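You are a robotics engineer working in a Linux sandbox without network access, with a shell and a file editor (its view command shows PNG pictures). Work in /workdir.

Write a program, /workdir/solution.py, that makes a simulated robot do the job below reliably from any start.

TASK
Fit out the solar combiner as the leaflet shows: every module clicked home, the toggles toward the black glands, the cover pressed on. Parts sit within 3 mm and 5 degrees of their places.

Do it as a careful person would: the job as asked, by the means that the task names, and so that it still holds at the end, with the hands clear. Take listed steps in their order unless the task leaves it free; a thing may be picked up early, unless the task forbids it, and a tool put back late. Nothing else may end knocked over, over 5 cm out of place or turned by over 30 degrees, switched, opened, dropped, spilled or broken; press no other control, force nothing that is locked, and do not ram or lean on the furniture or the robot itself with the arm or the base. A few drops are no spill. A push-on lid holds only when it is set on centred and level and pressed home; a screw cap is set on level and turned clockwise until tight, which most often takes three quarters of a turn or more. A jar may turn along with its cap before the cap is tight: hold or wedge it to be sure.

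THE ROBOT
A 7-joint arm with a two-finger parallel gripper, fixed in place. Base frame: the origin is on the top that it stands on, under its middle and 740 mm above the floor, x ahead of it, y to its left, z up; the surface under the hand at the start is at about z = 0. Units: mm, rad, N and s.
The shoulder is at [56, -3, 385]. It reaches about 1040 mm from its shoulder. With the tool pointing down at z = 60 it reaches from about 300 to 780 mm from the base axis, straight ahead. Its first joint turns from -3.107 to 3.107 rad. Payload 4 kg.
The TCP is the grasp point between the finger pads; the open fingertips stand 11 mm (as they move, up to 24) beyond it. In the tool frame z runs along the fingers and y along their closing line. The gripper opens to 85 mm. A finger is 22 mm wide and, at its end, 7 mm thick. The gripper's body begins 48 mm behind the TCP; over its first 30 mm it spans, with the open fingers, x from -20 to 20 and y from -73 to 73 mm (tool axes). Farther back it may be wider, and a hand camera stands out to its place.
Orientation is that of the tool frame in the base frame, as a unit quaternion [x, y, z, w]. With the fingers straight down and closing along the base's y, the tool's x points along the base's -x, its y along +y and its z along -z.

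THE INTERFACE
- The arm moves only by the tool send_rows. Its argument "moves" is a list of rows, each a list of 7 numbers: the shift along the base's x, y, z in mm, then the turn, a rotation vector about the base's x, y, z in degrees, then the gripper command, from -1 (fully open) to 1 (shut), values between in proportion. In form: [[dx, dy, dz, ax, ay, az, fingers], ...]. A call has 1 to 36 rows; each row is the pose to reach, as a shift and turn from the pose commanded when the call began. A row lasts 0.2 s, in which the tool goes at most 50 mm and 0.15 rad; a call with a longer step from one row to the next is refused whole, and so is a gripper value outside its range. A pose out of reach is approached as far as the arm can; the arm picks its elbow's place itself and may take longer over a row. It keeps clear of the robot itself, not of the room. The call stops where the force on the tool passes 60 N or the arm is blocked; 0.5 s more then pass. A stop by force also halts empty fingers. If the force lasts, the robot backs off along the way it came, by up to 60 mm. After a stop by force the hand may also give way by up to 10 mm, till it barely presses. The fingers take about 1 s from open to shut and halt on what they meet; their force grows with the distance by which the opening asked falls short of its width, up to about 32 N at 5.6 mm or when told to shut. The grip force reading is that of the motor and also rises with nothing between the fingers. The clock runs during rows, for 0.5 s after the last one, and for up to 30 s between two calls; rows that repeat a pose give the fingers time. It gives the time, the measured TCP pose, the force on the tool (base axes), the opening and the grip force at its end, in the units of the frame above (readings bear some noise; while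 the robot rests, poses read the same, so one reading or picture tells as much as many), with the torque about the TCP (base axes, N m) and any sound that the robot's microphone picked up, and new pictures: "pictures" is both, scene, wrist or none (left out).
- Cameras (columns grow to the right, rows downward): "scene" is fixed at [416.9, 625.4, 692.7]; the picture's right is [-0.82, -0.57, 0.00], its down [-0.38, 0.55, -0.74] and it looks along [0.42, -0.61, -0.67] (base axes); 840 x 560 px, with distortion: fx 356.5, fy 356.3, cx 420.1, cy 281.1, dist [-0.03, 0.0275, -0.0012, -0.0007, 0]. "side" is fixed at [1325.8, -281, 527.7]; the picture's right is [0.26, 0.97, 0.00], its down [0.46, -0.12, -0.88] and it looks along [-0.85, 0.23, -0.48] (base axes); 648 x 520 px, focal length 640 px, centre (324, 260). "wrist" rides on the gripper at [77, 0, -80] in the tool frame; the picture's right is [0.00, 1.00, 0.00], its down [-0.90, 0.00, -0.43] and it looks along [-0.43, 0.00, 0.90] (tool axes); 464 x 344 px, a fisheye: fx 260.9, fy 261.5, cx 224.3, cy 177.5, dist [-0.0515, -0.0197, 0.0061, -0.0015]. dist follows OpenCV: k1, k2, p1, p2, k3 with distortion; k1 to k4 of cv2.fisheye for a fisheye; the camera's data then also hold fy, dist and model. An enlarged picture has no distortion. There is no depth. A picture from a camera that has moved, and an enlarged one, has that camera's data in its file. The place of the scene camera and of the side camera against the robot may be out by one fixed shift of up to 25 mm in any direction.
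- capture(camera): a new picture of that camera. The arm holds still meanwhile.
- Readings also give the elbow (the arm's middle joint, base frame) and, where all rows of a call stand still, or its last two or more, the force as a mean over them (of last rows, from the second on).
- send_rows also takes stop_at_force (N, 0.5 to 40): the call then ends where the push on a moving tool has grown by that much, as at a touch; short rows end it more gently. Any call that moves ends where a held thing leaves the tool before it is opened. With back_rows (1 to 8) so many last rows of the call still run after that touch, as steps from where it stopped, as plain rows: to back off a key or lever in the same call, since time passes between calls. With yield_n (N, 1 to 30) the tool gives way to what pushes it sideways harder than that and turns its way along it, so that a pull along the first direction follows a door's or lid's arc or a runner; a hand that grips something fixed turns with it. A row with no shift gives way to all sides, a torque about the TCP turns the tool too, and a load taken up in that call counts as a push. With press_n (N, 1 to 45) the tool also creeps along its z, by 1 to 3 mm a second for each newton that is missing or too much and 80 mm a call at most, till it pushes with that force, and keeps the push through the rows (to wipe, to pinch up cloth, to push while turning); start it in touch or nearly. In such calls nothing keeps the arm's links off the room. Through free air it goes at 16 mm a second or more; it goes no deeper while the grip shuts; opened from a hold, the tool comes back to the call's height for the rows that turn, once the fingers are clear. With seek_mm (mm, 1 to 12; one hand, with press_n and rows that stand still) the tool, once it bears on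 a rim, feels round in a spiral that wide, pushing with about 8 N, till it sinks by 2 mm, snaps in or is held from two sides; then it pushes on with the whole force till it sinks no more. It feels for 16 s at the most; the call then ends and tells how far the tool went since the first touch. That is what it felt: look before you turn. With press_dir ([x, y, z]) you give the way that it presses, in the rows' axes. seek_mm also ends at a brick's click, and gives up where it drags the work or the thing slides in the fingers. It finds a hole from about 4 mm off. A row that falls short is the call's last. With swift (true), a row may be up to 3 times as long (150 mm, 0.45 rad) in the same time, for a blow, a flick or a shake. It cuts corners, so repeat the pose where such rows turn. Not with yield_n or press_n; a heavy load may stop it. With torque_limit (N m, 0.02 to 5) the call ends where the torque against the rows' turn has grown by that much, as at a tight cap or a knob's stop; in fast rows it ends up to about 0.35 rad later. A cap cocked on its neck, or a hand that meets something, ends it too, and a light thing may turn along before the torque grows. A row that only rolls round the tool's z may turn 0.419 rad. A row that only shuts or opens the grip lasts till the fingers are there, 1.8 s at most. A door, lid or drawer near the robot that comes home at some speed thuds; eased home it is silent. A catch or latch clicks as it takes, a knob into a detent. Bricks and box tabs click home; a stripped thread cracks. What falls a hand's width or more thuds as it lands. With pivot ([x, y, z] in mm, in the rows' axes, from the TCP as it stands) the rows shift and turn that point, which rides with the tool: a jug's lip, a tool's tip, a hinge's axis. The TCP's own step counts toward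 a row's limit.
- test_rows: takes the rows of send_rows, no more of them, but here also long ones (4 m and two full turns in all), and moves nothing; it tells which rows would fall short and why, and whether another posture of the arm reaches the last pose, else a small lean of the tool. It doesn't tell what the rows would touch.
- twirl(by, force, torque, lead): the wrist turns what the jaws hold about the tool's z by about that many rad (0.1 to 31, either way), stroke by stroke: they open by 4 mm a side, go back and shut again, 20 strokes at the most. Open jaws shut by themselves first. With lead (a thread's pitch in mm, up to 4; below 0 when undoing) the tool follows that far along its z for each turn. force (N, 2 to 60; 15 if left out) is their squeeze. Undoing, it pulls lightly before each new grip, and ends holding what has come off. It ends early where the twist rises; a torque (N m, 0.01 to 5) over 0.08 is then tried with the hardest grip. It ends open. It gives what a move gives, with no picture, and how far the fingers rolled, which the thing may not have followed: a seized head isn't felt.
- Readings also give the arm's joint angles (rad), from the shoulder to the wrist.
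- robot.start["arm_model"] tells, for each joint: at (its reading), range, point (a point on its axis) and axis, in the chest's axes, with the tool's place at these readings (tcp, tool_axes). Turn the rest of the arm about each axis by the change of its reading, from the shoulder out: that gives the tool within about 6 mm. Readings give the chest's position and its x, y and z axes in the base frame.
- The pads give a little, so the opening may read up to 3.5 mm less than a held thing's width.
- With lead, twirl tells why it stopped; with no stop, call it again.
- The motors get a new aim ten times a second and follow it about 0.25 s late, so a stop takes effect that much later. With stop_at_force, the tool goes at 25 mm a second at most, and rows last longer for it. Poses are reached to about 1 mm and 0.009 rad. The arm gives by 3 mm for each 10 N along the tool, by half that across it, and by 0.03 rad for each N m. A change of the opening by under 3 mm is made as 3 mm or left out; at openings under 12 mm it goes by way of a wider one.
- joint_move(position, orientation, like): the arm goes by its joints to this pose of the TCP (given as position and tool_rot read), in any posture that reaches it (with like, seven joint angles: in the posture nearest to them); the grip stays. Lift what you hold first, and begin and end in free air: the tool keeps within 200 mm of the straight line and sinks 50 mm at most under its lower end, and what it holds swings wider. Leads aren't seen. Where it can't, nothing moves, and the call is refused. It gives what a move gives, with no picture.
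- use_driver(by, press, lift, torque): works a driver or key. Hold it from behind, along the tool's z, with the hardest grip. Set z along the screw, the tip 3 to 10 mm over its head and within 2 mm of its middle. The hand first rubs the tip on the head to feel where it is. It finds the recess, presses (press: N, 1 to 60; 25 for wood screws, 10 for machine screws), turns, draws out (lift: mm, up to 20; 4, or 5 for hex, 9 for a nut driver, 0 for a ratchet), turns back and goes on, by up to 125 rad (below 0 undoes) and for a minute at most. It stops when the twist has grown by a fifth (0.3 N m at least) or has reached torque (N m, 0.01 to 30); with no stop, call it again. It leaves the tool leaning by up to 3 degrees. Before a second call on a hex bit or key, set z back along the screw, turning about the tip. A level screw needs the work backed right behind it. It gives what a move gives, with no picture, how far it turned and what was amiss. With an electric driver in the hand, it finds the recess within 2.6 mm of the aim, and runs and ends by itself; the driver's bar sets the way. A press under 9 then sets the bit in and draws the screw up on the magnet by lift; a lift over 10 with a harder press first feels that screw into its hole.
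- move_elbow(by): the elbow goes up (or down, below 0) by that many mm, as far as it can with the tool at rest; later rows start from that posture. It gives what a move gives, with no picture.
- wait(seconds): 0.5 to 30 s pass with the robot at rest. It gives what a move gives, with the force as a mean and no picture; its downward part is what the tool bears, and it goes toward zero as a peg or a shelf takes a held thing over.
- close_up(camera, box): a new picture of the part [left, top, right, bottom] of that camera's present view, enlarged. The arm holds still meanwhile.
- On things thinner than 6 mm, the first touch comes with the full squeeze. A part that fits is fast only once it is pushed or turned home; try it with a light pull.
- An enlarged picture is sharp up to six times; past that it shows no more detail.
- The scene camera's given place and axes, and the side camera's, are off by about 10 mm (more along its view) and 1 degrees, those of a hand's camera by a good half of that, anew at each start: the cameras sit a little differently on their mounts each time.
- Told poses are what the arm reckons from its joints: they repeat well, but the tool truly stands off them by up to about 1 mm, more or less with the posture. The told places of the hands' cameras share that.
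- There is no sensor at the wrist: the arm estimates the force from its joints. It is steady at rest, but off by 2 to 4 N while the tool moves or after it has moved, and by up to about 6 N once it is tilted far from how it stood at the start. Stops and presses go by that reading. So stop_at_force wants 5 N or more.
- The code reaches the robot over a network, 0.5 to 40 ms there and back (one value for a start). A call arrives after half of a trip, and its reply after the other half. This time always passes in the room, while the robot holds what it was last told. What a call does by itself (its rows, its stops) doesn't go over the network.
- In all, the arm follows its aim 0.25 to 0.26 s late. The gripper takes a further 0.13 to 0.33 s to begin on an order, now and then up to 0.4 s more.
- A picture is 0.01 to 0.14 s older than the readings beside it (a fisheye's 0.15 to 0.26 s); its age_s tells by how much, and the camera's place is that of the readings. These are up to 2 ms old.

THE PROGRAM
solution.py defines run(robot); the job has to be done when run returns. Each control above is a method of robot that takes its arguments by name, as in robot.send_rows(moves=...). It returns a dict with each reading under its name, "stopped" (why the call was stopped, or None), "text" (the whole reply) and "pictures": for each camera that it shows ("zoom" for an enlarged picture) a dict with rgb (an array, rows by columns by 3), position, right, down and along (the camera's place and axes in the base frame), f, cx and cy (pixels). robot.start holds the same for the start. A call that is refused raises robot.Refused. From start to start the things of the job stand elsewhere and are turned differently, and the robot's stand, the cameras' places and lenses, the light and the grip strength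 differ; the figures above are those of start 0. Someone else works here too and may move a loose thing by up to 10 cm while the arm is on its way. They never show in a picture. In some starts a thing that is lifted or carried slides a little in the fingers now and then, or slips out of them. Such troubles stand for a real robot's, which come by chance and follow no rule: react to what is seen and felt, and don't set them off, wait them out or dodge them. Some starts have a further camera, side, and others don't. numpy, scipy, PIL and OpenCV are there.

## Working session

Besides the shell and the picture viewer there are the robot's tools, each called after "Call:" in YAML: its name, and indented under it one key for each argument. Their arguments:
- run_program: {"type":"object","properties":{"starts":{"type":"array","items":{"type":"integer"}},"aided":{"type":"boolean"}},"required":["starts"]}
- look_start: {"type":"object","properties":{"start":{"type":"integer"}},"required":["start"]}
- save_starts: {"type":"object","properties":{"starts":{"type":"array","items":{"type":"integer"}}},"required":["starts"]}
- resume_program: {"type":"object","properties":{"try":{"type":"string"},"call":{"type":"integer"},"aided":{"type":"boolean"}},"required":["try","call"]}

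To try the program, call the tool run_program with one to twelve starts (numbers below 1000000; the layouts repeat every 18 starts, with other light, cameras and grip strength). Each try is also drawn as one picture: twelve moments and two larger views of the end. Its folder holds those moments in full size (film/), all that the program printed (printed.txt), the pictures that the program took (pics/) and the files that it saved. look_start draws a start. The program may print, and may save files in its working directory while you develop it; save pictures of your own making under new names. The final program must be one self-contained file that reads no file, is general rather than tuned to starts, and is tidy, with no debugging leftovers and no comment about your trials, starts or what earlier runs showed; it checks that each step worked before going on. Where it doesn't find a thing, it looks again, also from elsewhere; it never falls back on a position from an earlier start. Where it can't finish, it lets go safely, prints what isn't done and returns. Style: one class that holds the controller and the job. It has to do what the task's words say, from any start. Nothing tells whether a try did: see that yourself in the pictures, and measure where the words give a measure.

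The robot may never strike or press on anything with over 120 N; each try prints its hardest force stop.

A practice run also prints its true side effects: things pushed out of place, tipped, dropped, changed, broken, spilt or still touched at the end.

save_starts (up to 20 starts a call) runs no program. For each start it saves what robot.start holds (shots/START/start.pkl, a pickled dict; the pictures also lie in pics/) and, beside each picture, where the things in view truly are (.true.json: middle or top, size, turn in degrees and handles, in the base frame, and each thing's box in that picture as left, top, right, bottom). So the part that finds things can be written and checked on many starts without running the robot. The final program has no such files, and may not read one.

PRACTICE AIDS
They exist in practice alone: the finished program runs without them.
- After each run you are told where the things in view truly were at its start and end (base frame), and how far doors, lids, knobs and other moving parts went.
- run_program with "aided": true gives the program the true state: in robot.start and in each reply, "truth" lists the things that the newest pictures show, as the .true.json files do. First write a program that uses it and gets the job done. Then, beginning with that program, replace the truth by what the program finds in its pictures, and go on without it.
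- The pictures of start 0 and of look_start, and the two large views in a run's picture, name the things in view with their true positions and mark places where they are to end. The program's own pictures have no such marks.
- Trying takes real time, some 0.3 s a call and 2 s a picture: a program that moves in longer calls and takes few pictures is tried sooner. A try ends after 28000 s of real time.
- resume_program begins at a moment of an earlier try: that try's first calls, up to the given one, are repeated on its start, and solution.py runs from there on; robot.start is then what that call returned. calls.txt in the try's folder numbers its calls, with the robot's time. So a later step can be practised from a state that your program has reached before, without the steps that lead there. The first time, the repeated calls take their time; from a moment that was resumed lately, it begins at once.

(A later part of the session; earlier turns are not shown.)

```bash
cd /workdir; cat src/p1.py src/p2.py
```

```text
"""Fits out the solar combiner: breakers, isolator, surge base, cartridges, end stop and cover.

Lengths are in mm and forces in N. A pose is a 4x4 matrix, in the robot's base frame unless said
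otherwise. The frame of the box, and of each part as it sits in the box, has x along the rail
toward the end stop, y away from the glands and z up, from the middle of its underside.
"""
import itertools
from collections import Counter
from contextlib import suppress
from dataclasses import dataclass
from functools import lru_cache
from types import SimpleNamespace

import cv2
import numpy as np
from scipy.fft import irfft2, next_fast_len, rfft2
from scipy.ndimage import uniform_filter
from scipy.optimize import least_squares
from scipy.spatial.transform import Rotation

UP = np.array([0.0, 0.0, 1.0])


# ---------------------------------------------------------------- poses

def frame(axes=np.eye(3), origin=(0, 0, 0)):
    pose = np.eye(4)
    pose[:3, :3], pose[:3, 3] = axes, origin
    return pose


def shift(x=0.0, y=0.0, z=0.0):
    return frame(origin=(x, y, z))


def turn(x=0.0, y=0.0, z=0.0):
    """A turn by a rotation vector in degrees."""
    return frame(cv2.Rodrigues(np.radians([x, y, z]))[0])


def about_z(angle):
    c, s = np.cos(angle), np.sin(angle)
    return np.array([[c, -s, 0], [s, c, 0], [0, 0, 1]])


def about_y(angle):
    c, s = np.cos(angle), np.sin(angle)
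    return np.array([[c, 0, s], [0, 1, 0], [-s, 0, c]])


def twist(values):
    """A pose from a shift and a rotation vector in degrees."""
    return shift(*values[:3]) @ turn(*values[3:])


def inv(pose):
    return frame(pose[:3, :3].T, -pose[:3, :3].T @ pose[:3, 3])


def apply(pose, points):
    return np.asarray(points, float) @ pose[:3, :3].T + pose[:3, 3]


def rotvec(axes):
    return Rotation.from_matrix(axes).as_rotvec(degrees=True)


def near(first, second, distance, angle):
    """Whether two poses differ by less than a distance and an angle in degrees."""
    return bool(np.linalg.norm(first[:3, 3] - second[:3, 3]) < distance
                and np.sum(first[:3, :3] * second[:3, :3]) > 1 + 2 * np.cos(np.radians(angle)))


def unit(vector):
    return vector / np.linalg.norm(vector, axis=-1, keepdims=True)


def wrap(angle):
    return (angle + np.pi) % (2 * np.pi) - np.pi


def heading(vector):
    return np.degrees(np.arctan2(vector[1], vector[0]))


# ---------------------------------------------------------------- shapes

def blocks(*rows):
    """Rows of (x0, x1, y0, y1, z0, z1) as an array of low and high corners."""
    return np.array([row[:6] for row in rows], float).reshape(-1, 3, 2).transpose(0, 2, 1)


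def pair(x0, x1, y0, y1, *rest):
    return [(x0, x1, y0, y1, *rest), (x0, x1, -y1, -y0, *rest)]


def module(half, toggle, colour):
    return [*pair(-half, half, 17.85, 40, 0, 5, 'white'), (-half, half, -40, 40, 5, 44, 'white'),
            (-half, half, -22.5, 22.5, 44, 64, 'white'), (-toggle, toggle, -17, -7, 64, 70.7, colour)]


SHAPES = {
    'box': [(-98, 98, -68, 68, 0, 5.1, 'case'), *pair(-98, 98, 61.1, 68, 5.1, 25.2, 'case'),
            (91.1, 98, -61.1, 61.1, 5.1, 25.2, 'case'), (-98, -91.1, -61.1, 61.1, 5.1, 25.2, 'case'),
            *pair(-94.3, 94.3, 61.1, 64.2, 25.2, 31.5, 'case'),
            (91.1, 94.3, -61.1, 61.1, 25.2, 31.5, 'case'), (-94.3, -91.1, -61.1, 61.1, 25.2, 31.5, 'case'),
            (-76.2, 87.7, -17.2, 17.2, 5.1, 11.9, 'case'), (-75.3, 84.05, 44, 58.15, 5.1, 5.2, 'label'),
            *pair(98, 113.9, 36.3, 53.8, 0, 3.4, 'case'), *pair(-113.9, -98, 36.3, 53.8, 0, 3.4, 'case'),
            (-84.8, -76.2, -22.3, 22.3, 5.1, 39.7, 'black'),
            *[(x - 8, x + 8, -85, -68, 5, 21, 'gland') for x in (-66, -33, 0, 33, 66)]],
    'breaker': module(8.8, 5.7, 'blue'),
    'isolator': module(17.8, 14.1, 'red'),
    'surge base': [*pair(-17.8, 17.8, 17.85, 40, 0, 5, 'slate'), (-17.8, 17.8, -40, 40, 5, 22, 'slate'),
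                   *pair(-17.8, 17.8, 23, 40, 22, 44, 'slate')],
    'cartridge': [(-8.85, 8.85, -22.5, 22.5, 0, 42, 'orange'), (-5, 5, -4, 4, 42, 42.1, 'green')],
    'end stop': [*pair(-4.5, 4.5, 17.8, 22.5, 0, 5, 'yellow'), (-4.5, 4.5, -22.5, 22.5, 5, 33, 'yellow')],
    'cover': [(-98, 98, -68, 68, 0, 63, 'glass'), (-25, 25, -7, 7, 63, 77, 'handle')],
    'leaflet foot': [(-250, 250, -50, 50, -1, 0, 'table'), (-210, 210, 0, 50, 0, 1, 'white')],
}
BLOCKS = {kind: blocks(*rows) for kind, rows in SHAPES.items()}
COVER_SHELL = blocks(*pair(-98, 98, 65, 68, 0, 63), (-98, -95, -68, 68, 0, 63), (95, 98, -68, 68, 0, 63),
                     (-98, 98, -68, 68, 60, 63))
COLOURS = {kind: np.array([row[6] for row in rows]) for kind, rows in SHAPES.items()}
CORNERS = np.array(list(itertools.product((0, 1), repeat=3)))
RESTS = {'upright': turn(), 'left': turn(y=-90), 'right': turn(y=90),
         'front': turn(x=-90), 'back': turn(x=90), 'over': turn(x=180)}

ONE_WAY_ROUND = ('breaker', 'isolator')
QUARTER_TURNS = Rotation.create_group('O').as_matrix()


@dataclass(eq=False)
class Part:
    """A part, how well it last matched a picture, and whether its toggle or window has been seen."""
    kind: str
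    pose: np.ndarray
    merit: float = 1.0
    marked: bool = False
    inspected: bool = False

    @property
    def centre(self):
        return apply(self.pose, middle(self.kind))

    @property
    def astray(self):
        """Whether it leans, or lies on something other than the table."""
        return abs(self.pose[2, :3]).max() < np.cos(np.radians(3)) or lowest(self.kind, self.pose) > 3


def opaque(kind):
    return BLOCKS[kind][COLOURS[kind] != 'glass']


def corners(parts):
    return parts[:, None, 0] + CORNERS * (parts[:, None, 1] - parts[:, None, 0])


@lru_cache(maxsize=None)
def middle(kind):
    return (BLOCKS[kind][:, 0].min(0) + BLOCKS[kind][:, 1].max(0)) / 2


def lowest(kind, pose):
    return apply(pose, corners(BLOCKS[kind]))[..., 2].min()


@lru_cache(maxsize=None)
def height(kind, rest):
    """How high the middle of a part is in a rest."""
    return -lowest(kind, RESTS[rest] @ shift(*-middle(kind)))


def resting(kind, rest, yaw, spot):
    """The pose of a part that rests on the table with its middle over the spot."""
    return frame(about_z(np.radians(yaw)), (spot[0], spot[1], height(kind, rest))) @ RESTS[rest] @ shift(*-middle(kind))


def rest_of(pose):
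    return max(RESTS, key=lambda rest: RESTS[rest][2, :3] @ pose[2, :3])


def alike(kind, pose):
    """The poses in which a part looks and fits the same."""
    return [pose] if kind in ONE_WAY_ROUND else [pose, pose @ turn(z=180)]


def placed(parts, pose):
    """Blocks at a pose, as rows of middle, half size and axes."""
    axes = np.broadcast_to(pose[:3, :3].ravel(), (len(parts), 9))
    return np.c_[apply(pose, parts.mean(1)), (parts[:, 1] - parts[:, 0]) / 2, axes]


TABLE = placed(blocks((-2000, 2000, -2000, 2000, -100, 0)), np.eye(4))


def inside(points, parts):
    return ((points[..., None, :] > parts[:, 0]) & (points[..., None, :] < parts[:, 1])).all(-1).any(-1)


def clearance(first, second, limit=40.0):
    """The gap between two sets of placed blocks by separating axes, up to the limit."""
    axes = second[:, 6:].reshape(-1, 3, 3)
    offset = first[:, None, :3] - second[None, :, :3]
    outside = np.maximum(abs(np.einsum('abi,bij->abj', offset, axes)) - second[None, :, 3:6], 0)
    i, j = np.nonzero(np.linalg.norm(outside, axis=2) - np.linalg.norm(first[:, None, 3:6], axis=2) < limit)
    if len(i) == 0:
        return limit
    a, b = first[i, 6:].reshape(-1, 3, 3).transpose(0, 2, 1), axes[j].transpose(0, 2, 1)
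    tests = np.concatenate([a, b, np.cross(a[:, :, None], b[:, None]).reshape(-1, 9, 3)], axis=1)
    gaps = (abs(tests @ offset[i, j][..., None]) - abs(tests @ a.transpose(0, 2, 1)) @ first[i, 3:6, None]
            - abs(tests @ b.transpose(0, 2, 1)) @ second[j, 3:6, None])[..., 0]
    size = np.linalg.norm(tests, axis=2)
    return min(limit, np.where(size > 0.01, gaps / np.maximum(size, 0.01), -np.inf).max(1).min())


# ---------------------------------------------------------------- the robot

SHOULDER = np.array([60.0, 0.0, 384.8])
UPPER_ARM, FOREARM, HAND = 420.8, 314.3, 309.5
JOINT_LIMITS = np.array([2.9, 2.1, 2.9, 2.48, 2.6, 1.98, 2.9])
MAST_BEARING = 1.8
FULLY_OPEN = 85.0
STAND = blocks((-105, 121, -133, 216, 69, 101), (-110, 115, -100, 100, 0, 69), (-105, -30, 130, 205, 101, 1200),
               *[(10, 110, -50, 50, z, z + 85) for z in range(101, 440, 85)])
DOWN = frame(np.diag([1.0, -1.0, -1.0]))
HAND_BODY = blocks((-38, 38, -42, 42, -110, -48), (-20, 20, -73, 73, -78, -48), (38, 97, -20, 20, -116, -73),
                   (-54, -28, -30, 30, -119, -78), (-47, 47, -47, 47, -355, -110), (0, 82, -47, 47, -165, -135))


def fingertip(width):
    """How far the fingertips stand beyond the TCP at an opening."""
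    return np.sqrt(57.5 ** 2 - (width / 2 - 5.7) ** 2) - 33


def fingers(narrow, wide):
    """The room that pads and links take, in the tool frame, between two openings."""
    far, near = fingertip(narrow), fingertip(wide)
    return blocks(*pair(-11, 11, narrow / 2, wide / 2 + 7.5, near - 20, far),
                  *pair(-13, 13, narrow / 2, wide / 2 + 15, near - 38, far - 20),
                  *pair(-20, 20, narrow / 2, wide / 2 + 30, -48, far - 37),
                  *pair(-20, 20, 0.4 * narrow, wide / 2, -48, near - 52), (-20, 20, -wide / 2, wide / 2, -60, -45))


def links(q):
    """Poses of the upper arm (at the shoulder), the forearm (at the elbow) and the tool."""
    upper = about_z(q[0]) @ about_y(q[1])
    fore = upper @ about_z(-q[2]) @ about_y(q[3])
    tool = fore @ about_z(-q[4]) @ about_y(q[5]) @ about_z(np.pi - q[6])
    elbow = SHOULDER + UPPER_ARM * upper[:, 2]
    return (frame(upper, SHOULDER), frame(fore, elbow),
            frame(tool, elbow + FOREARM * fore[:, 2] + HAND * tool[:, 2]))


def posture(tool):
    """Joint angles that put the tool at a pose, with the elbow as upright as may be and off the mast; or None."""
    reach = tool[:3, 3] - HAND * tool[:3, 2] - SHOULDER
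    length = np.linalg.norm(reach)
    if not 255 < length < 730:
        return None
    along = reach / length
    up = unit(UP - along * along[2])
    side = unit(np.array([along[1], -along[0], 0]))
    flat = np.arctan(tool[:3, 2] @ side / (tool[:3, 2] @ up + 1e-9))
    foot = (UPPER_ARM ** 2 - FOREARM ** 2 + length ** 2) / (2 * length)
    for swivel in (0, np.clip(flat, -0.3, 0.3), 0.3, -0.3, 0.6, -0.6):
        elbow = foot * along + np.sqrt(UPPER_ARM ** 2 - foot ** 2) * (up * np.cos(swivel) + side * np.sin(swivel))
        q1, q2 = np.arctan2(elbow[1], elbow[0]), np.arccos(elbow[2] / UPPER_ARM)
        if elbow[:2] @ reach[:2] < 0:
            q1, q2 = wrap(q1 + np.pi), -q2
        upper = about_z(q1) @ about_y(q2)
        fore = upper.T @ (reach - elbow) / FOREARM
        q3, q4 = -np.arctan2(fore[1], fore[0]), np.arccos(min(fore[2], 1))
        hand = (upper @ about_z(-q3) @ about_y(q4)).T @ tool[:3, :3]
        q5, q6 = -np.arctan2(hand[1, 2], hand[0, 2]), np.arccos(min(hand[2, 2], 1))
        q7 = np.pi - np.arctan2(hand[2, 1], -hand[2, 0])
        if abs(q5) > 2:
            q5, q6, q7 = q5 + np.pi, -q6, q7 + np.pi
        q = wrap(np.array([q1, q2, q3, q4, q5, q6, q7]))
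        if (abs(q) < JOINT_LIMITS).all() and q1 < MAST_BEARING and (abs(q6) > 0.2 or swivel == flat):
            return q
    return None


def steered(q, target):
    """The posture with the same bend of the wrist that brings the TCP nearest to a target."""
    arm, bounds = [0, 1, 3], ([-JOINT_LIMITS[0], 0, 0.2], JOINT_LIMITS[[0, 1, 3]])

    def changed(angles):
        return q + (angles - q[arm]) @ np.eye(7)[arm]

    return changed(least_squares(lambda angles: links(changed(angles))[2][:3, 3] - target, np.clip(q[arm], *bounds),
                                 bounds=bounds, xtol=1e-3).x)


def level_way(start, end, level):
    """Postures between two others by which the TCP keeps to the straight line, but not below a level."""
    count = 2 + int(abs(end - start).max() / 0.8)
    line = np.linspace(links(start)[2][:3, 3], links(end)[2][:3, 3], count)
    stops = enumerate(zip(np.linspace(start, end, count), line))
    return [steered(q, [x, y, max(z, level)]) for k, (q, (x, y, z)) in stops if 0 < k < count - 1 or z < level - 5]


# ---------------------------------------------------------------- pictures

MARKS = ('blue', 'red', 'green')
SMALL_MARKS = {'blue': 10.0, 'red': 10.0, 'green': 10.0, 'handle': 8.0, 'gland': 4.0}
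ROUNDING = {'case': 0.5, 'label': 0.5, 'handle': 2.0, 'glass': 0.0, 'green': 0.0}
SURE_MATCH, GOOD_MATCH, FAIR_MATCH = 0.7, 0.6, 0.42
EITHER_WAY = ('upright', 'left', 'front', 'over')
RESTS_TO_TRY = {'breaker': tuple(RESTS)[:5], 'isolator': tuple(RESTS)[:5], 'surge base': EITHER_WAY,
                'cartridge': EITHER_WAY, 'end stop': EITHER_WAY, 'cover': ('upright',)}
KINDS_BY_COLOUR = {'vivid': ('cartridge', 'end stop'), 'white': ('breaker', 'isolator', 'surge base'),
                   'dark': ('surge base', 'cover')}
LOOKALIKES = {'breaker': [turn(z=180)], 'isolator': [turn(z=180)], 'cartridge': [turn(x=90), turn(x=180), turn(x=-90)]}
MAP_OF = {'handle': 'dark', 'gland': 'dark', 'black': 'dark', 'orange': 'vivid', 'yellow': 'vivid', 'slate': 'case',
          'label': 'case'}


def make_view(picture):
    axes = Rotation.from_matrix(np.c_[picture['right'], picture['down'], picture['along']]).as_matrix()
    pose = frame(axes, picture['position'])
    return SimpleNamespace(image=cv2.GaussianBlur(picture['rgb'].astype(np.float32), (0, 0), 0.7),
                           pose=pose, told=pose, f=picture['f'], centre=np.array([picture['cx'], picture['cy']]),
                           size=np.array(picture['rgb'].shape[1::-1]), screens=[], maps=None, riddles=[])


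def project(view, points):
    local = apply(inv(view.pose), points)
    return view.centre + view.f * local[..., :2] / np.maximum(local[..., 2:], 1.0)


def ground(view, pixels, height):
    """Where the rays through these pixels meet a level plane."""
    pixels = np.atleast_2d(pixels)
    rays = np.c_[(pixels - view.centre) / view.f, np.ones(len(pixels))] @ view.pose[:3, :3].T
    return view.pose[:3, 3] + rays * (height - view.pose[2, 3]) / np.minimum(rays[:, 2:], -0.05)


def outline(view, parts, pose, image=None, values=itertools.repeat(1)):
    """Paints the blocks, in their order, as the view sees them."""
    image = np.zeros(view.size[::-1], np.uint8) if image is None else image
    points = apply(pose, corners(parts))
    ahead = ((points - view.pose[:3, 3]) @ view.pose[:3, 2]).min(1) > 10
    for pixels, shown, value in zip(project(view, points), ahead, values):
        if shown:
            cv2.fillConvexPoly(image, cv2.convexHull(np.round(pixels * 16).astype(np.int32)), int(value), shift=4)
    return image


def paint(view, kind, pose):
    """For each colour of a part, where the view should show it."""
    parts, colours = BLOCKS[kind], COLOURS[kind]
    names = list(dict.fromkeys(colours))
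< truncated lines 355-679 >
...n MARKS:
            if area[own].sum() > 22 * max(1, grain ** 2):
                marked = bool(share(colour, own) > 0.25)
                factor *= 1.15 if marked else 0.8 * lenient
        elif area[own].sum() < 120:
            factor = 0
        elif colour == 'handle':
            around = shown & ~own & (abs(points - (0, 0, 63)) < (38, 20, 1)).all(1)
            contrast = share('dark', own) - (0 if lenient or not around.any() else share('dark', around))
            factor *= 1.25 * ramp(contrast, 0.3, 0.65)
        else:
            hue = share(MAP_OF.get(colour, colour) if lenient else colour, own)
            factor *= ramp(1 - share('table', own), 0.3, 0.7) * (0.75 + 0.25 * ramp(hue, 0.1, 0.6))
    return float(factor), marked


def thickest(view, patch):
    """The pixel deepest inside a patch, and that depth in mm."""
    depth = cv2.distanceTransform(np.pad(patch.astype(np.uint8), 1), cv2.DIST_L2, 3)[1:-1, 1:-1]
    _, radius, _, pixel = cv2.minMaxLoc(depth)
    return pixel, radius * apply(inv(view.pose), ground(view, pixel, 20)[0])[2] / view.f


def table_in(view):
    """The part of the picture that shows the table and what is on it."""
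    table = cv2.morphologyEx((colour_maps(view)['table'] > 0.7).astype(np.uint8), cv2.MORPH_OPEN, np.ones((11, 11)))
    count, labels, stats, _ = cv2.connectedComponentsWithStats(table)
    if count > 1:
        large = 1 + np.flatnonzero(stats[1:, cv2.CC_STAT_AREA] > 0.2 * stats[1:, cv2.CC_STAT_AREA].max())
        table = np.isin(labels, large).astype(np.uint8)
        cv2.fillConvexPoly(table, cv2.convexHull(cv2.findNonZero(table)), 1)
    return table


def candidates(view, votes, kinds, pixel):
    """The likeliest ways for a part of these kinds to make the patch of colour round a pixel."""
    for kind in kinds:
        level, span, ring = (70, 24, 6) if kind == 'cover' else (25, 40, 0)
        guesses = match(view, votes, kind, RESTS_TO_TRY[kind], ground(view, pixel, level)[0], span, 2.0,
                        range(0, 180, 6) if kind == 'cover' else range(0, 360, 12), ring)
        taken = []
        for score, pose in guesses:
            if score < max(300, 0.65 * guesses[0][0]):
                break
            same_rest = [other for other in taken if other[2, :3] @ pose[2, :3] > 0.9]
            if len(same_rest) < 4 and all(np.sum(pose[:3, :3] * other[:3, :3]) < 2.85 for other in same_rest):
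                taken.append(pose)
                yield kind, pose


def recheck(view, part, others):
    """A part fitted anew; where its toggle or window does not show, also in the ways that give the same outline."""
    best = own = examine(view, part.kind, part.pose, others, lenient=part.marked or part.astray)
    centre = shift(*middle(part.kind))
    for twin in () if own.marked else LOOKALIKES.get(part.kind, ()):
        pose = own.pose @ centre @ twin @ inv(centre)
        rival = examine(view, part.kind, shift(z=lowest(part.kind, own.pose) - lowest(part.kind, pose)) @ pose, others)
        if rival.merit > best.merit + 0.05 and (rival.marked or not part.marked):
            best = rival
    own.marked |= part.marked
    return best


def in_place(view, part, others):
    """Whether the view shows a part at its pose, with its toggle or window where that should be."""
    seen = examine(view, part.kind, part.pose, others, lenient=True)
    return seen.merit > 0.48 and near(seen.pose, part.pose, 2.8, 4.5) and (seen.marked or part.kind not in LOOKALIKES)


def framing(parts):
    """The middle and the radius of a picture of these parts."""
    points = np.concatenate([apply(part.pose, corners(BLOCKS[part.kind])) for part in parts]).reshape(-1, 3)
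    centre = (points.min(0) + points.max(0)) / 2
    return centre, np.clip(np.linalg.norm(points - centre, axis=1).max() + 25, 80, 130)


def clash(first, second):
    """Whether two parts take up the same room; the cover is hollow, so another part may lie under it."""
    return clearance(*(placed(COVER_SHELL, part.pose) if part.kind == 'cover' != other.kind else bulk(part)
                       for part, other in ((first, second), (second, first)))) < -3


def settle(parts, new):
    """The parts with a new one among them, unless a better match already takes up its room."""
    rivals = [part for part in parts if clash(part, new)]
    if any(rival.merit >= new.merit + 0.15 * new.inspected for rival in rivals):
        return parts
    return [part for part in parts if part not in rivals] + [new]


def scan(view, known, standing, suspect=None):
    """The loose parts as they are now: known ones checked against the view, and new ones found in it."""
    parts, doubtful = [], []
    for k, part in enumerate(known):
        others, sure = standing + [solid(other) for other in parts + known[k + 1:]], True
        if in_sight(view, part.kind, part.pose, others) >= 0.85:
            seen = recheck(view, part, others)
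            sure = part is not suspect and seen.merit > np.clip(part.merit - 0.2, GOOD_MATCH, SURE_MATCH)
            if seen.merit < FAIR_MATCH:
                continue
            part.pose, part.merit, part.marked = seen.pose, seen.merit, seen.marked
        (parts if sure else doubtful).append(part)
    votes = gains(view)
    furniture = np.concatenate([placed(*screen) for screen in standing])
    off_table = 1 - table_in(view)
    for colour, kinds in KINDS_BY_COLOUR.items():
        tried = off_table.copy()
        for _ in range(7):
            others = standing + [solid(part) for part in parts]
            covered = covering(view, view.screens + others)
            patch = cv2.morphologyEx((votes[colour] > 0.2).astype(np.uint8), cv2.MORPH_CLOSE, np.ones((3, 3)))
            pixel, depth = thickest(view, patch > cv2.dilate(tried | covered, np.ones((3, 3))))
            if depth < 4.5:
                break
            free = {name: value * (covered == 0) for name, value in votes.items()}
            options = [examine(view, kind, pose, others, yaw_spread=7)
                       for kind, pose in candidates(view, free, kinds, pixel)
                       if clearance(placed(BLOCKS[kind], pose), furniture) > -5
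                       and in_sight(view, kind, pose, others) >= 0.5]
            best = max(options, key=lambda part: part.merit, default=None)
            best = best and recheck(view, best, others)
            if best and best.merit > GOOD_MATCH and in_sight(view, best.kind, best.pose, others) >= 0.85:
                parts = settle(parts, best)
            if best not in parts:
                spot = ground(view, pixel, 20)[0]
                view.riddles.append((depth, spot))
                cv2.circle(tried, pixel, int(35 * view.f / np.linalg.norm(spot - view.pose[:3, 3])), 1, -1)
    for part in doubtful:
        for other in [other for other in parts if other.kind == part.kind and other not in known]:
            for pose in alike(other.kind, other.pose):
                if near(pose, part.pose, 4, 8):
                    parts.remove(other)
                    if other.merit > part.merit:
                        part.pose, part.merit = pose, other.merit
        parts = settle(parts, part)
    return parts


# ---------------------------------------------------------------- parts that lie any old way

def strokes(view, known):
    """The straight edges in a view that the known things do not account for, as rays through their two ends."""
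    red, green, blue = cv2.split(view.image)
    found = [cv2.createLineSegmentDetector(quant=1.0).detect(shade.astype(np.uint8))[0]
             for shade in (green, 128 + (red - blue) / 2)]
    lines = np.concatenate([np.zeros((0, 2, 2)), *(each.reshape(-1, 2, 2) for each in found if each is not None)])
    explained, screens = covering(view, view.screens), [solid(part) for part in known]
    for part in known:
        points, halves = edges(part.kind)[:2]
        ends = apply(part.pose, np.stack([points - halves, points + halves], axis=1))
        pixels = project(view, ends[unscreened(view, ends.mean(1), screens)])
        cv2.polylines(explained, np.rint(pixels).astype(np.int32), False, 1, 3)
    column, row = np.clip(np.rint(np.linspace(lines[:, 0], lines[:, 1], 9)), 0, view.size - 1).astype(int).T
    lines = lines[(explained[row, column].mean(1) < 0.7) & (np.linalg.norm(lines[:, 1] - lines[:, 0], axis=1) > 10)]
    return unit(np.dstack([(lines - view.centre) / view.f, np.ones((len(lines), 2))]) @ view.pose[:3, :3].T)


def rods(views, known):
    """The edges in space on which the strokes of three or more views agree: their ends, and how sure they are."""
    each = [strokes(view, known) for view in views]
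    owner = np.repeat(np.arange(len(views)), [len(rays) for rays in each])
    rays, eyes = np.concatenate(each), np.array([view.pose[:3, 3] for view in views])[owner]
    planes, runs = unit(np.cross(rays[:, 0], rays[:, 1])), rays[:, 1] - rays[:, 0]
    levels, found, weights = (eyes * planes).sum(1), [], []
    for ray, eye, plane, own in zip(rays, eyes, planes, owner):
        ends = eye + ((levels - planes @ eye)[:, None] / (planes @ ray.T + 1e-12))[..., None] * ray
        along = np.einsum('nek,nk->ne', unit(ends - eyes[:, None] + 1e-9), runs) / (runs ** 2).sum(1)[:, None]
        shared = np.ptp(np.clip(along, -0.5, 0.5), axis=1) / np.maximum(np.ptp(along, axis=1), 1)
        mates = (owner != own) & (shared > 0.35) & (abs(ends[..., 2] - 65) < 70).all(1) & (abs(planes @ plane) < 0.995)
        agree = np.maximum(1 - (abs(ends[mates] @ planes[mates].T - levels[mates]).max(1) / 1.2) ** 2, 0)
        support = sum(agree[:, owner[mates] == k].max(1, initial=0) for k in range(len(views)))
        if support.max(initial=0) > 1.5:
            found.append(ends[mates][support.argmax()])
            weights.append(support.max() - 1)
    return np.reshape(found, (-1, 2, 3)), np.array(weights)


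def trihedra(ends, weights):
    """Frames, best first, along whose axes many rods nearby run; each with a table of those rods and axes."""
    runs, middles = unit(ends[:, 1] - ends[:, 0]), ends.mean(1)
    weights = weights * np.linalg.norm(ends[:, 1] - ends[:, 0], axis=1)
    close = np.linalg.norm(middles[:, None] - middles, axis=2) < 70
    found, taken = [], []
    for i, j in np.argwhere(np.triu(close & (abs(runs @ runs.T) < 0.12))):
        normal = unit(np.cross(runs[i], runs[j]))
        axes = np.c_[runs[i], np.cross(normal, runs[i]), normal]
        for _ in range(2):
            cosines = runs @ axes
            shares = cosines * (abs(cosines) > 0.994) * (weights * close[i] * close[j])[:, None]
            left, _, right = np.linalg.svd(runs.T @ shares + 1e-3 * axes)
            axes = left @ right
        found.append((np.sort(abs(shares).sum(0))[:2].sum(), frame(axes, (middles[i] + middles[j]) / 2), shares != 0))
    for _, pose, members in sorted(found, key=lambda item: -item[0]):
        steps = (inv(other) @ pose for other in taken)
        if not any(np.linalg.norm(step[:3, 3]) < 35 and abs(step[:3, :3]).max(0).min() > 0.995 for step in steps):
            taken.append(pose)
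            yield pose, members


@lru_cache(maxsize=None)
def core(kind):
    """The middle of a part's largest opaque block, and the colour map in which it shows."""
    k = np.argmax(np.prod(BLOCKS[kind][:, 1] - BLOCKS[kind][:, 0], axis=1) * (COLOURS[kind] != 'glass'))
    return BLOCKS[kind][k].mean(0), MAP_OF.get(COLOURS[kind][k], 'case')


def any_poses(kind, ends, weights, eyes):
    """Poses of a part, however it may lean, that bring its edges onto the rods; best first."""
    (points, halves), anchor, found = edges(kind)[:2], core(kind)[0], []
    for pose, members in itertools.islice(trihedra(ends, weights), 25):
        local = apply(inv(pose), ends)
        beads, axis, weight = map(np.array, zip(*[
            (bead, axis, weights[k]) for k, axis in np.argwhere(members)
            for bead in np.linspace(*local[k], 2 + int(np.ptp(local[k, :, axis]) / 3))]))
        for axes in QUARTER_TURNS:
            if kind == 'cover' and pose[2, :3] @ axes[:, 2] < 0.6:
                continue
            seen_from = apply(inv(pose @ frame(axes)), eyes) + anchor
            shown = np.mean([~hidden(points, eye, opaque(kind)) for eye in seen_from], axis=0)
            i, j = np.nonzero((axis[:, None] == abs(halves @ axes.T).argmax(1)) & (shown > 0.3))
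            cells = np.rint((beads[i] - (points[j] - anchor) @ axes.T) / 2 + 32).astype(int)
            worth = weight[i] * np.sqrt(shown[j]) * abs(halves[j]).max(1) * ((cells >= 0) & (cells < 64)).all(1)
            votes = np.bincount(np.clip(cells, 0, 63) @ [4096, 64, 1], worth, 64 ** 3).astype(np.float32)
            votes = uniform_filter(votes.reshape(64, 64, 64), 3)
            for _ in range(3):
                peak = np.array(np.unravel_index(votes.argmax(), votes.shape))
                found.append((votes.max(), pose @ frame(axes, 2 * (peak - 32)) @ shift(*-anchor)))
                votes[tuple(slice(max(k - 2, 0), k + 3) for k in peak)] = 0
    return [pose for _, pose in sorted(found, key=lambda item: -item[0])]


def weigh(views, kind, pose, others):
    """A part fitted to all the views at once, and rated."""
    pose, merit = refine(views, kind, pose, pose, (4, 4, 4, 5, 5, 5), others, np.eye(3), (3.5, 2, 1.2, 0.7))
    ratings = [colour_rating(view, kind, pose, others, lenient=True)
               for view in views if in_sight(view, kind, pose, others) > 0.2]
    factor, marked = np.mean(ratings, axis=0) if len(ratings) > len(views) / 2 else (0, 0)
    return Part(kind, pose, merit * factor * (1.1 if marked else 1), bool(marked), inspected=True)


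def locate(views, kind, fixed, loose, guess):
    """The best match for a part that may lie any way on or against the fixed and the loose things; or None."""
    known, (anchor, colour) = fixed + loose, core(kind)
    others = [solid(part) for part in known]
    firm, around = (np.concatenate([TABLE, *map(bulk, parts)]) for parts in (fixed, known))
    poses = [guess, *any_poses(kind, *rods(views, known), [view.pose[:3, 3] for view in views])]
    cores = np.array([apply(pose, anchor) for pose in poses])
    votes, tried, found = np.zeros(len(poses)), [], []
    for view in views:
        seen = unscreened(view, cores, others)
        column, row = np.rint(project(view, cores[seen])).astype(int).T
        votes[seen] += colour_maps(view)[colour][row, column] - 0.6
    for pose in itertools.compress(poses, votes > 0):
        if (len(tried) < 60 and not any(near(twin, other, 4, 8) for twin in alike(kind, pose) for other in tried)
                and clearance(placed(opaque(kind), pose), firm) > -5
                and clearance(placed(BLOCKS[kind], pose), around) < 6):
            tried.append(pose)
            part = weigh(views, kind, pose, others)
            if part.merit > GOOD_MATCH and clearance(placed(opaque(kind), part.pose), firm) > -3:
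                found.append(part)
    return max(found, key=lambda part: part.merit, default=None)
```

```bash
cd /workdir; sed -n 50,390p src/p2.py
```

```text
    """For each colour of a part, where the view should show it."""
    parts, colours = BLOCKS[kind], COLOURS[kind]
    names = list(dict.fromkeys(colours))
    facing = apply(inv(pose), view.pose[:3, 3])[2] > parts[:, 0, 2]
    order = np.argsort(np.where(colours == names[0], 1, 2 * facing), kind='stable')
    labels = outline(view, parts[order], pose, values=[names.index(c) + 1 for c in colours[order]])
    return {name: labels == k + 1 for k, name in enumerate(names) if name != 'glass'}


def ramp(values, low, high):
    return np.clip((values - low) / (high - low), 0, 1)


def colour_maps(view):
    """How much each pixel looks like each colour (0 to 1), judged against the table around it."""
    if view.maps is None:
        log = np.log(view.image + 8)
        features = np.dstack([log[..., 1] - log[..., 0], log[..., 1] - log[..., 2], log[..., 1]])
        small = cv2.resize(features, (58, 58), interpolation=cv2.INTER_AREA)
        plausible = (small[..., 1] > -0.15) & (small[..., 2] > np.percentile(small[..., 2], 75) - 0.9)
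        table = plausible & (small[..., 0] > np.percentile(small[..., 0][plausible], 85) - 0.1)
        for _ in range(3):
            weight = cv2.GaussianBlur(table.astype(np.float32), (0, 0), 7)[..., None]
            level = cv2.GaussianBlur(small * table[..., None], (0, 0), 7)
            level = (level + 0.01 * np.median(small[table], axis=0)) / (weight + 0.01)
            table = plausible & (small[..., 0] > level[..., 0] - 0.05) & (small[..., 2] > level[..., 2] - 0.4)
        teal, warm, light = cv2.split(features - cv2.resize(level, tuple(view.size)))
        bare = ramp(teal, -0.045, -0.105)
        plain = ramp(warm, 0.35, 0.2) * ramp(warm, -0.3, -0.15) * ramp(teal, -0.6, -0.45)
        dark = ramp(light, -0.25, -0.6) * ramp(teal, 0.05, -0.05) * ramp(warm, 0.45, 0.3)
        vivid = ramp(warm, 0.15, 0.28)
        reddish = ramp(-features[..., 0] / np.maximum(warm, 0.1), 0.2, 0.45)
        view.maps = {
            'table': (1 - bare) * (1 - dark) * (1 - vivid) * ramp(warm, -0.3, -0.15),
            'white': bare * plain * ramp(light, -1.0, -0.6),
            'dark': np.maximum(dark, bare * plain * ramp(light, -0.05, -0.25)),
            'case': np.maximum(bare, dark),
            'slate': np.maximum(dark, bare * plain * ramp(light, 0.15, -0.15)),
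            'vivid': vivid * np.maximum(bare, 1 - dark),
            'orange': vivid * reddish,
            'yellow': vivid * (1 - reddish),
            'blue': ramp(warm, -0.15, -0.3),
            'red': ramp(teal, -0.45, -0.65) * ramp(warm, 0.45, 0.3),
            'green': vivid * ramp(teal, -0.1, 0.0),
        }
    return view.maps


def gains(view):
    """The colour maps as votes from -1 to 1; pixels behind the view's screens cast none."""
    free = np.ones(view.size[::-1], np.float32)
    for parts, pose in view.screens:
        free[outline(view, parts, pose) > 0] = 0
    return {name: (2 * value - 1).astype(np.float32) * free for name, value in colour_maps(view).items()}


def from_above(view, maps, point, span, step):
    """The maps as a camera at the same place would see them looking straight down at a point."""
    count = int(2 * span / step) | 1
    top = SimpleNamespace(pose=frame(np.diag([1.0, -1.0, -1.0]), view.pose[:3, 3]), size=np.array([count, count]),
                          f=(view.pose[2, 3] - point[2]) / step, centre=np.zeros(2))
    top.centre = count // 2 - project(top, point)
    pixels = np.stack(np.meshgrid(np.arange(count), np.arange(count)), axis=-1).reshape(-1, 2)
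    source = project(view, ground(top, pixels, point[2])).astype(np.float32).reshape(count, count, 2)
    return top, {name: cv2.remap(value, source, None, cv2.INTER_LINEAR) for name, value in maps.items()}


def match(view, votes, kind, rests, point, span, step, yaws, ring=0):
    """Tries a part at every place within span of a point; gives (score, pose) for each rest and yaw, best first."""
    radius = 0.62 * np.linalg.norm(opaque(kind)[:, 1].max(0) - opaque(kind)[:, 0].min(0)) + ring + 8
    names = {MAP_OF.get(colour, colour) for colour in COLOURS[kind] if colour != 'glass'} | {'table'}
    top, maps = from_above(view, {name: votes[name] for name in names}, point, span + radius, step)
    size, margin = [next_fast_len(int(top.size[0]), real=True)] * 2, int(span / step)
    spectra = {name: rfft2(value, size) for name, value in maps.items()}
    stamp = SimpleNamespace(pose=top.pose, f=top.f, centre=top.centre - margin, size=top.size - 2 * margin)
    found = []
    for rest in rests:
        level = point[2] if kind == 'cover' else height(kind, rest)
        centre = ground(top, top.size // 2, level)[0]
        for yaw in yaws:
            masks = paint(stamp, kind, resting(kind, rest, yaw, centre))
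            layers = [(MAP_OF.get(name, name), mask, SMALL_MARKS.get(name, 1.0)) for name, mask in masks.items()]
            if ring:
                body = np.any(list(masks.values()), axis=0).astype(np.uint8)
                layers.append(('table', cv2.dilate(body, np.ones((3, 3)), iterations=round(ring / step)) > body, 2.0))
            score = irfft2(sum(spectra[name] * rfft2(np.float32(weight) * mask, size).conj()
                               for name, mask, weight in layers), size)
            _, best, _, peak = cv2.minMaxLoc(score[:2 * margin + 1, :2 * margin + 1])
            spot = ground(top, top.size // 2 + np.array(peak) - margin, level)[0]
            found.append((best * step ** 2, resting(kind, rest, yaw, spot)))
    return sorted(found, key=lambda item: -item[0])


@lru_cache(maxsize=None)
def edges(kind):
    """A part's edges in short pieces: middles, half vectors, the two face normals, rounding, worth."""
    parts, pieces = BLOCKS[kind], []
    for (low, high), colour in zip(parts, COLOURS[kind]):
        step, worth = 14 if kind == 'box' or colour == 'glass' else 6, 0.1 if colour == 'glass' else 1.0
        for axis, ends in itertools.product(range(3), itertools.product((-1, 1), repeat=2)):
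            length = high[axis] - low[axis]
            if length < 3 or colour == 'gland':
                continue
            along, first, second = np.roll(np.eye(3), -axis, axis=0) * [[1], [ends[0]], [ends[1]]]
            count = int(np.ceil(length / step))
            for k in range(count):
                point = (low + high) / 2 + (high - low) * ((first + second) / 2 + along * ((k + 0.5) / count - 0.5))
                probes = point + 0.04 * np.array([first + second, first - second, second - first])
                filled = inside(probes, parts)
                if not filled.any() or (filled[0] and filled.sum() == 2):
                    rounding = 0 if filled.any() else ROUNDING.get(colour, 0.8)
                    pieces.append((point, along * length / count / 2, first, second, rounding, worth))
    return [np.array(column) for column in zip(*pieces)]


def hidden(points, eye, parts):
    """Which points are screened from the eye by the blocks, all in one frame."""
    ray = eye - points
    ray = np.where(abs(ray) < 1e-9, 1e-9, ray)[:, None]
    first, second = (parts[:, 0] + 0.02 - points[:, None]) / ray, (parts[:, 1] - 0.02 - points[:, None]) / ray
    enter, leave = np.minimum(first, second).max(2), np.maximum(first, second).min(2)
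    return ((enter < leave) & (leave > 1e-4) & (enter < 1)).any(1)


def unscreened(view, points, others, border=2):
    """Which points are in the picture and not behind its screens or the other things."""
    pixels = project(view, points)
    seen = (pixels > border).all(1) & (pixels < view.size - 1 - border).all(1)
    for parts, place in [*view.screens, *others]:
        seen[seen] = ~hidden(apply(inv(place), points[seen]), apply(inv(place), view.pose[:3, 3]), parts)
    return seen


def trace(view, kind, pose, reach, others):
    """For each visible piece of edge, the picture's contrast across it, out to reach on both sides."""
    points, halves, first, second, rounding, worth = edges(kind)
    eye = apply(inv(pose), view.pose[:3, 3])
    world = apply(pose, points)
    pixels = project(view, world)
    run = project(view, apply(pose, points + halves)) - pixels
    seen = unscreened(view, world, [(opaque(kind), pose), *others], border=6) & (np.linalg.norm(run, axis=1) > 1.2)
    if seen.sum() < 8:
        return None
    points, halves, first, second, rounding, run = (
        column[seen] for column in (points, halves, first, second, rounding, run))
    normal = unit(np.cross(halves, points - eye))
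    a, b = (normal * first).sum(1, keepdims=True), (normal * second).sum(1, keepdims=True)
    inward = np.where(a * b > 0, normal * np.sign(a + b) - first - second, -0.29 * (first + second))
    points = points + inward * rounding[:, None]
    pixels, across = project(view, apply(pose, points)), unit(run[:, ::-1] * [-1, 1])
    grain = apply(inv(view.pose) @ pose, points)[:, 2] / view.f
    count = int(2 * max(1.5, reach / np.median(grain))) + 2
    grid = (pixels[:, None, None] + across[:, None, None] * np.arange(-count - 1, count + 2)[:, None, None] / 2
            + run[:, None, None] * np.linspace(-0.75, 0.75, 7)[:, None])
    samples = cv2.remap(view.image, grid.reshape(len(pixels), -1, 2).astype(np.float32), None, cv2.INTER_LINEAR,
                        borderMode=cv2.BORDER_REPLICATE).reshape(len(pixels), -1, 7, 3).mean(2)
    return SimpleNamespace(points=points, pixels=pixels, across=across, grain=grain, worth=worth[seen],
                           steps=np.arange(-count, count + 1) / 2,
                           contrast=np.linalg.norm(samples[:, 2:] - samples[:, :-2], axis=2))


def sweep(view, kind, pose, spread, others, axes):
    """Tries a grid of poses within the spread; gives the one with most contrast on its edges, and the grid's step."""
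    pivot = frame(axes, apply(pose, middle(kind)))
    lever = np.linalg.norm(edges(kind)[0] - middle(kind), axis=1).max()
    seen = trace(view, kind, pose, 1.5 * (np.linalg.norm(spread[:3]) + lever * np.radians(max(spread[3:]))), others)
    if seen is None:
        return pose, 1.0
    moves = [pivot @ twist(unit_step) @ inv(pivot) @ pose for unit_step in np.eye(6)]
    shifted = np.array([project(view, apply(moved, seen.points)) for moved in moves])
    slopes = ((shifted - seen.pixels) * seen.across).sum(2)
    extent = 1.3 * np.array(spread) * np.sqrt((slopes ** 2).mean(1))
    step = 1.0
    while np.prod(2 * (extent // step) + 1) > 8000:
        step *= 1.15
    grid = np.stack(np.meshgrid(*[np.arange(-n, n + 1) * 1.3 * s * step / max(e, 1e-9)
                                  for n, s, e in zip(extent // step, spread, extent)]), axis=-1).reshape(-1, 6)
    profile = np.sqrt(np.minimum(seen.contrast, 25))
    profile = cv2.GaussianBlur(cv2.dilate(profile, np.ones((1, int(1.5 * step) | 1))), (0, 0), step, sigmaY=0.01)
    index = np.clip(np.rint(2 * grid @ slopes).astype(int) + len(seen.steps) // 2, 0, len(seen.steps) - 1)
    score = profile[np.arange(len(profile)), index].mean(1) - 0.02 * ((grid / spread) ** 2).sum(1)
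    return pivot @ twist(grid[score.argmax()]) @ inv(pivot) @ pose, step * np.median(seen.grain)


def sightings(view, kind, pose, reach, others):
    """Rows for the visible pieces of edge: the point, the plane in which the view shows it, strength, noise, worth."""
    seen = trace(view, kind, pose, reach, others)
    if seen is None:
        return np.zeros((0, 10))
    contrast, steps = seen.contrast, seen.steps[1:-1]
    peaks = (contrast[:, 1:-1] >= contrast[:, 2:]) & (contrast[:, 1:-1] > contrast[:, :-2])
    best = (np.sqrt(contrast[:, 1:-1]) * peaks * np.exp(-(steps / steps[-1]) ** 2)).argmax(1)
    before, peak, after = (contrast[np.arange(len(best)), best + k] for k in range(3))
    offset = steps[best] + 0.25 * np.clip((before - after) / np.minimum(before - 2 * peak + after, -1e-6), -1, 1)
    found = (seen.pixels + seen.across * offset[:, None] - view.centre) / view.f
    planes = unit(np.c_[seen.across, -(seen.across * found).sum(1)]) @ view.pose[:3, :3].T
    return np.c_[seen.points, planes, planes @ view.pose[:3, 3], ramp(peak, 1.0, 10) * peaks.any(1),
                 0.12 + 0.4 * seen.grain, seen.worth]


def refine(views, kind, pose, expected, spread, others, axes, reaches):
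    """Draws a part's edges onto the nearest ones in the views; gives the pose and how well they lie there (0 to 1)."""
    scale = np.r_[1, 1, 1, [np.pi / 180] * 3]
    firmness = 1 / (np.array(spread) * scale) ** 2
    for reach in reaches:
        rows = np.concatenate([sightings(view, kind, pose, reach, others) for view in views])
        if len(rows) == 0:
            return pose, 0.0
        points, planes, (levels, strength, noise, worth) = rows[:, :3], rows[:, 3:6], rows[:, 6:].T
        for _ in range(3):
            world, pivot = apply(pose, points), apply(pose, middle(kind))
            miss = (world * planes).sum(1) - levels
            weight = strength / (1 + (miss / np.maximum(noise, reach / 3)) ** 2) / (3 * noise) ** 2
            slopes = np.c_[planes @ axes, np.cross(world - pivot, planes) @ axes]
            drift = np.r_[(pivot - apply(expected, middle(kind))) @ axes,
                          rotvec(pose[:3, :3] @ expected[:3, :3].T) @ axes] * scale
            change = -np.linalg.solve(slopes.T * weight @ slopes + np.diag(firmness),
                                      slopes.T @ (weight * miss) + firmness * drift)
            pose = frame(axes, pivot) @ twist(change / scale) @ inv(frame(axes, pivot)) @ pose
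    return pose, np.average(np.exp(-0.5 * (miss / (1.5 * noise)) ** 2) * np.sqrt(strength), weights=worth)


def fit(view, kind, expected, spread, others=(), axes=np.eye(3)):
    """The pose at which a part's edges lie on those in the view, and how well they do (0 to 1).

    Spread is how far that may well be from the expected pose, along and about the axes (mm, degrees).
    """
    pose, step = sweep(view, kind, expected, spread, others, axes)
    return refine([view], kind, pose, expected, spread, others, axes, (2.0 * step + 0.5, 1.2 * step + 0.4, 0.8, 0.6))


def box_in(view, point, span, yaws):
    """The box's pose in one view, and how well its edges agree."""
    _, guess = match(view, gains(view), 'box', ['upright'], point, span, 2.5, yaws, ring=12)[0]
    pose, _ = fit(view, 'box', guess, (6, 6, 9, 0.6, 0.6, 2))
    return fit(view, 'box', pose, (2, 2, 4, 1, 1, 1))


def right_way_round(view, box):
    """How much better the pose fits than its half turn, by the label strip, the black stop and the glands."""
    def rating(pose):
        masks = paint(view, 'box', pose)
        label, stop = (np.log(view.image[masks[name]] + 8).mean() for name in ('label', 'black'))
        return label - stop - colour_maps(view)['table'][masks['gland']].mean()
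    return rating(box) - rating(box @ turn(z=180))


def calibrate(views, poses):
    """The wrist camera's true seat on its mount and the box's pose, from the box as each view shows it."""
    level = shift(*poses[0][:2, 3]) @ turn(z=heading(poses[0][:3, 0]))
    marks = corners(blocks((-70, 70, -45, 45, 5, 30)))[0]
    best = np.zeros(12)
    for spread in (2.5, 1.5, None):
        relative = [inv(view.pose) @ pose for view, pose in zip(views, poses)]

        def misses(x):
            gaps = [apply(view.told @ twist(x[:6]) @ seen, marks) - apply(level @ twist(x[6:]), marks)
                    for view, seen in zip(views, relative)]
            return np.r_[np.ravel(gaps) / 1.2, x / [8, 8, 8, 1, 1, 1, 30, 30, 0.05, 0.1, 0.1, 3]]

        best = least_squares(misses, best, loss='soft_l1').x
        mount, box = twist(best[:6]), level @ twist(best[6:])
        for view in views:
            view.pose = view.told @ mount
        if spread:
            poses = [fit(view, 'box', box, (spread, spread, spread, 0.4, 0.4, 0.4))[0] for view in views]
    return mount, box


def solid(part):
    """A part as a screen: its opaque blocks and its pose."""
    return opaque(part.kind), part.pose


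def bulk(part):
    return placed(BLOCKS[part.kind], part.pose)


def covering(view, screens):
    covered = np.zeros(view.size[::-1], np.uint8)
    for parts, pose in screens:
        outline(view, parts, pose, covered)
    return covered


def in_sight(view, kind, pose, others):
    """The share of a part's corners that are in the picture and not behind something else."""
    return unscreened(view, apply(pose, corners(opaque(kind)).reshape(-1, 3)), others).mean()


def examine(view, kind, pose, others, lenient=False, yaw_spread=4):
    """Fits a part near a pose and rates it; unless lenient, a toggle or window that fails to show rules it out."""
    pose, merit = fit(view, kind, pose, (3, 3, 1.0, 0.2, 0.2, yaw_spread), others)
    factor, marked = colour_rating(view, kind, pose, others, lenient)
    return Part(kind, pose, merit * factor * (0.85 if rest_of(pose) in ('front', 'back', 'over') else 1.0), marked)


@lru_cache(maxsize=None)
def skin(kind):
    """Points spread over a part's faces, clear of their edges: places, normals times area, and colours."""
    found = []
    for (low, high), colour in zip(BLOCKS[kind], COLOURS[kind]):
        counts = np.ceil((high - low) / (2.5 if colour in MARKS else 7))
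        ticks = [np.linspace(a + 1.3, b - 1.3, int(n)) for a, b, n in zip(low, high, counts)]
        for axis, side in itertools.product(range(3), (-1, 1)):
            face = [[(low, high)[side > 0][k]] if k == axis else ticks[k] for k in range(3)]
            areas = np.delete((high - low) / counts, axis)
            if areas.min() > 1:
                found += [(point, side * np.eye(3)[axis] * areas.prod(), colour) for point in itertools.product(*face)]
    return [np.array(column) for column in zip(*found)]


def colour_rating(view, kind, pose, others, lenient):
    """A factor for how well a part's colours show where they should, and whether its toggle or window does."""
    points, normals, colours = skin(kind)
    area = (normals * unit(apply(inv(pose), view.pose[:3, 3]) - points)).sum(1)
    shown = area > 0.22 * np.linalg.norm(normals, axis=1)
    shown[shown] = unscreened(view, apply(pose, points[shown]), [(opaque(kind), pose), *others])
    column, row = np.rint(project(view, apply(pose, points))).astype(int).T

    def share(name, where):
        return np.average(colour_maps(view)[name][row[where], column[where]], weights=area[where])

    grain = np.linalg.norm(apply(pose, middle(kind)) - view.pose[:3, 3]) / view.f
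    factor, marked = 1.0, False
    for colour in set(colours) - {'glass'}:
        own = shown & (colours == colour)
        if colour in MARKS:
            if area[own].sum() > 22 * max(1, grain ** 2):
                marked = bool(share(colour, own) > 0.25)
                factor *= 1.15 if marked else 0.8 * lenient
        elif area[own].sum() < 120:
            factor = 0
        elif colour == 'handle':
            around = shown & ~own & (abs(points - (0, 0, 63)) < (38, 20, 1)).all(1)
            contrast = share('dark', own) - (0 if lenient or not around.any() else share('dark', around))
            factor *= 1.25 * ramp(contrast, 0.3, 0.65)
        else:
            hue = share(MAP_OF.get(colour, colour) if lenient else colour, own)
            factor *= ramp(1 - share('table', own), 0.3, 0.7) * (0.75 + 0.25 * ramp(hue, 0.1, 0.6))
    return float(factor), marked
```

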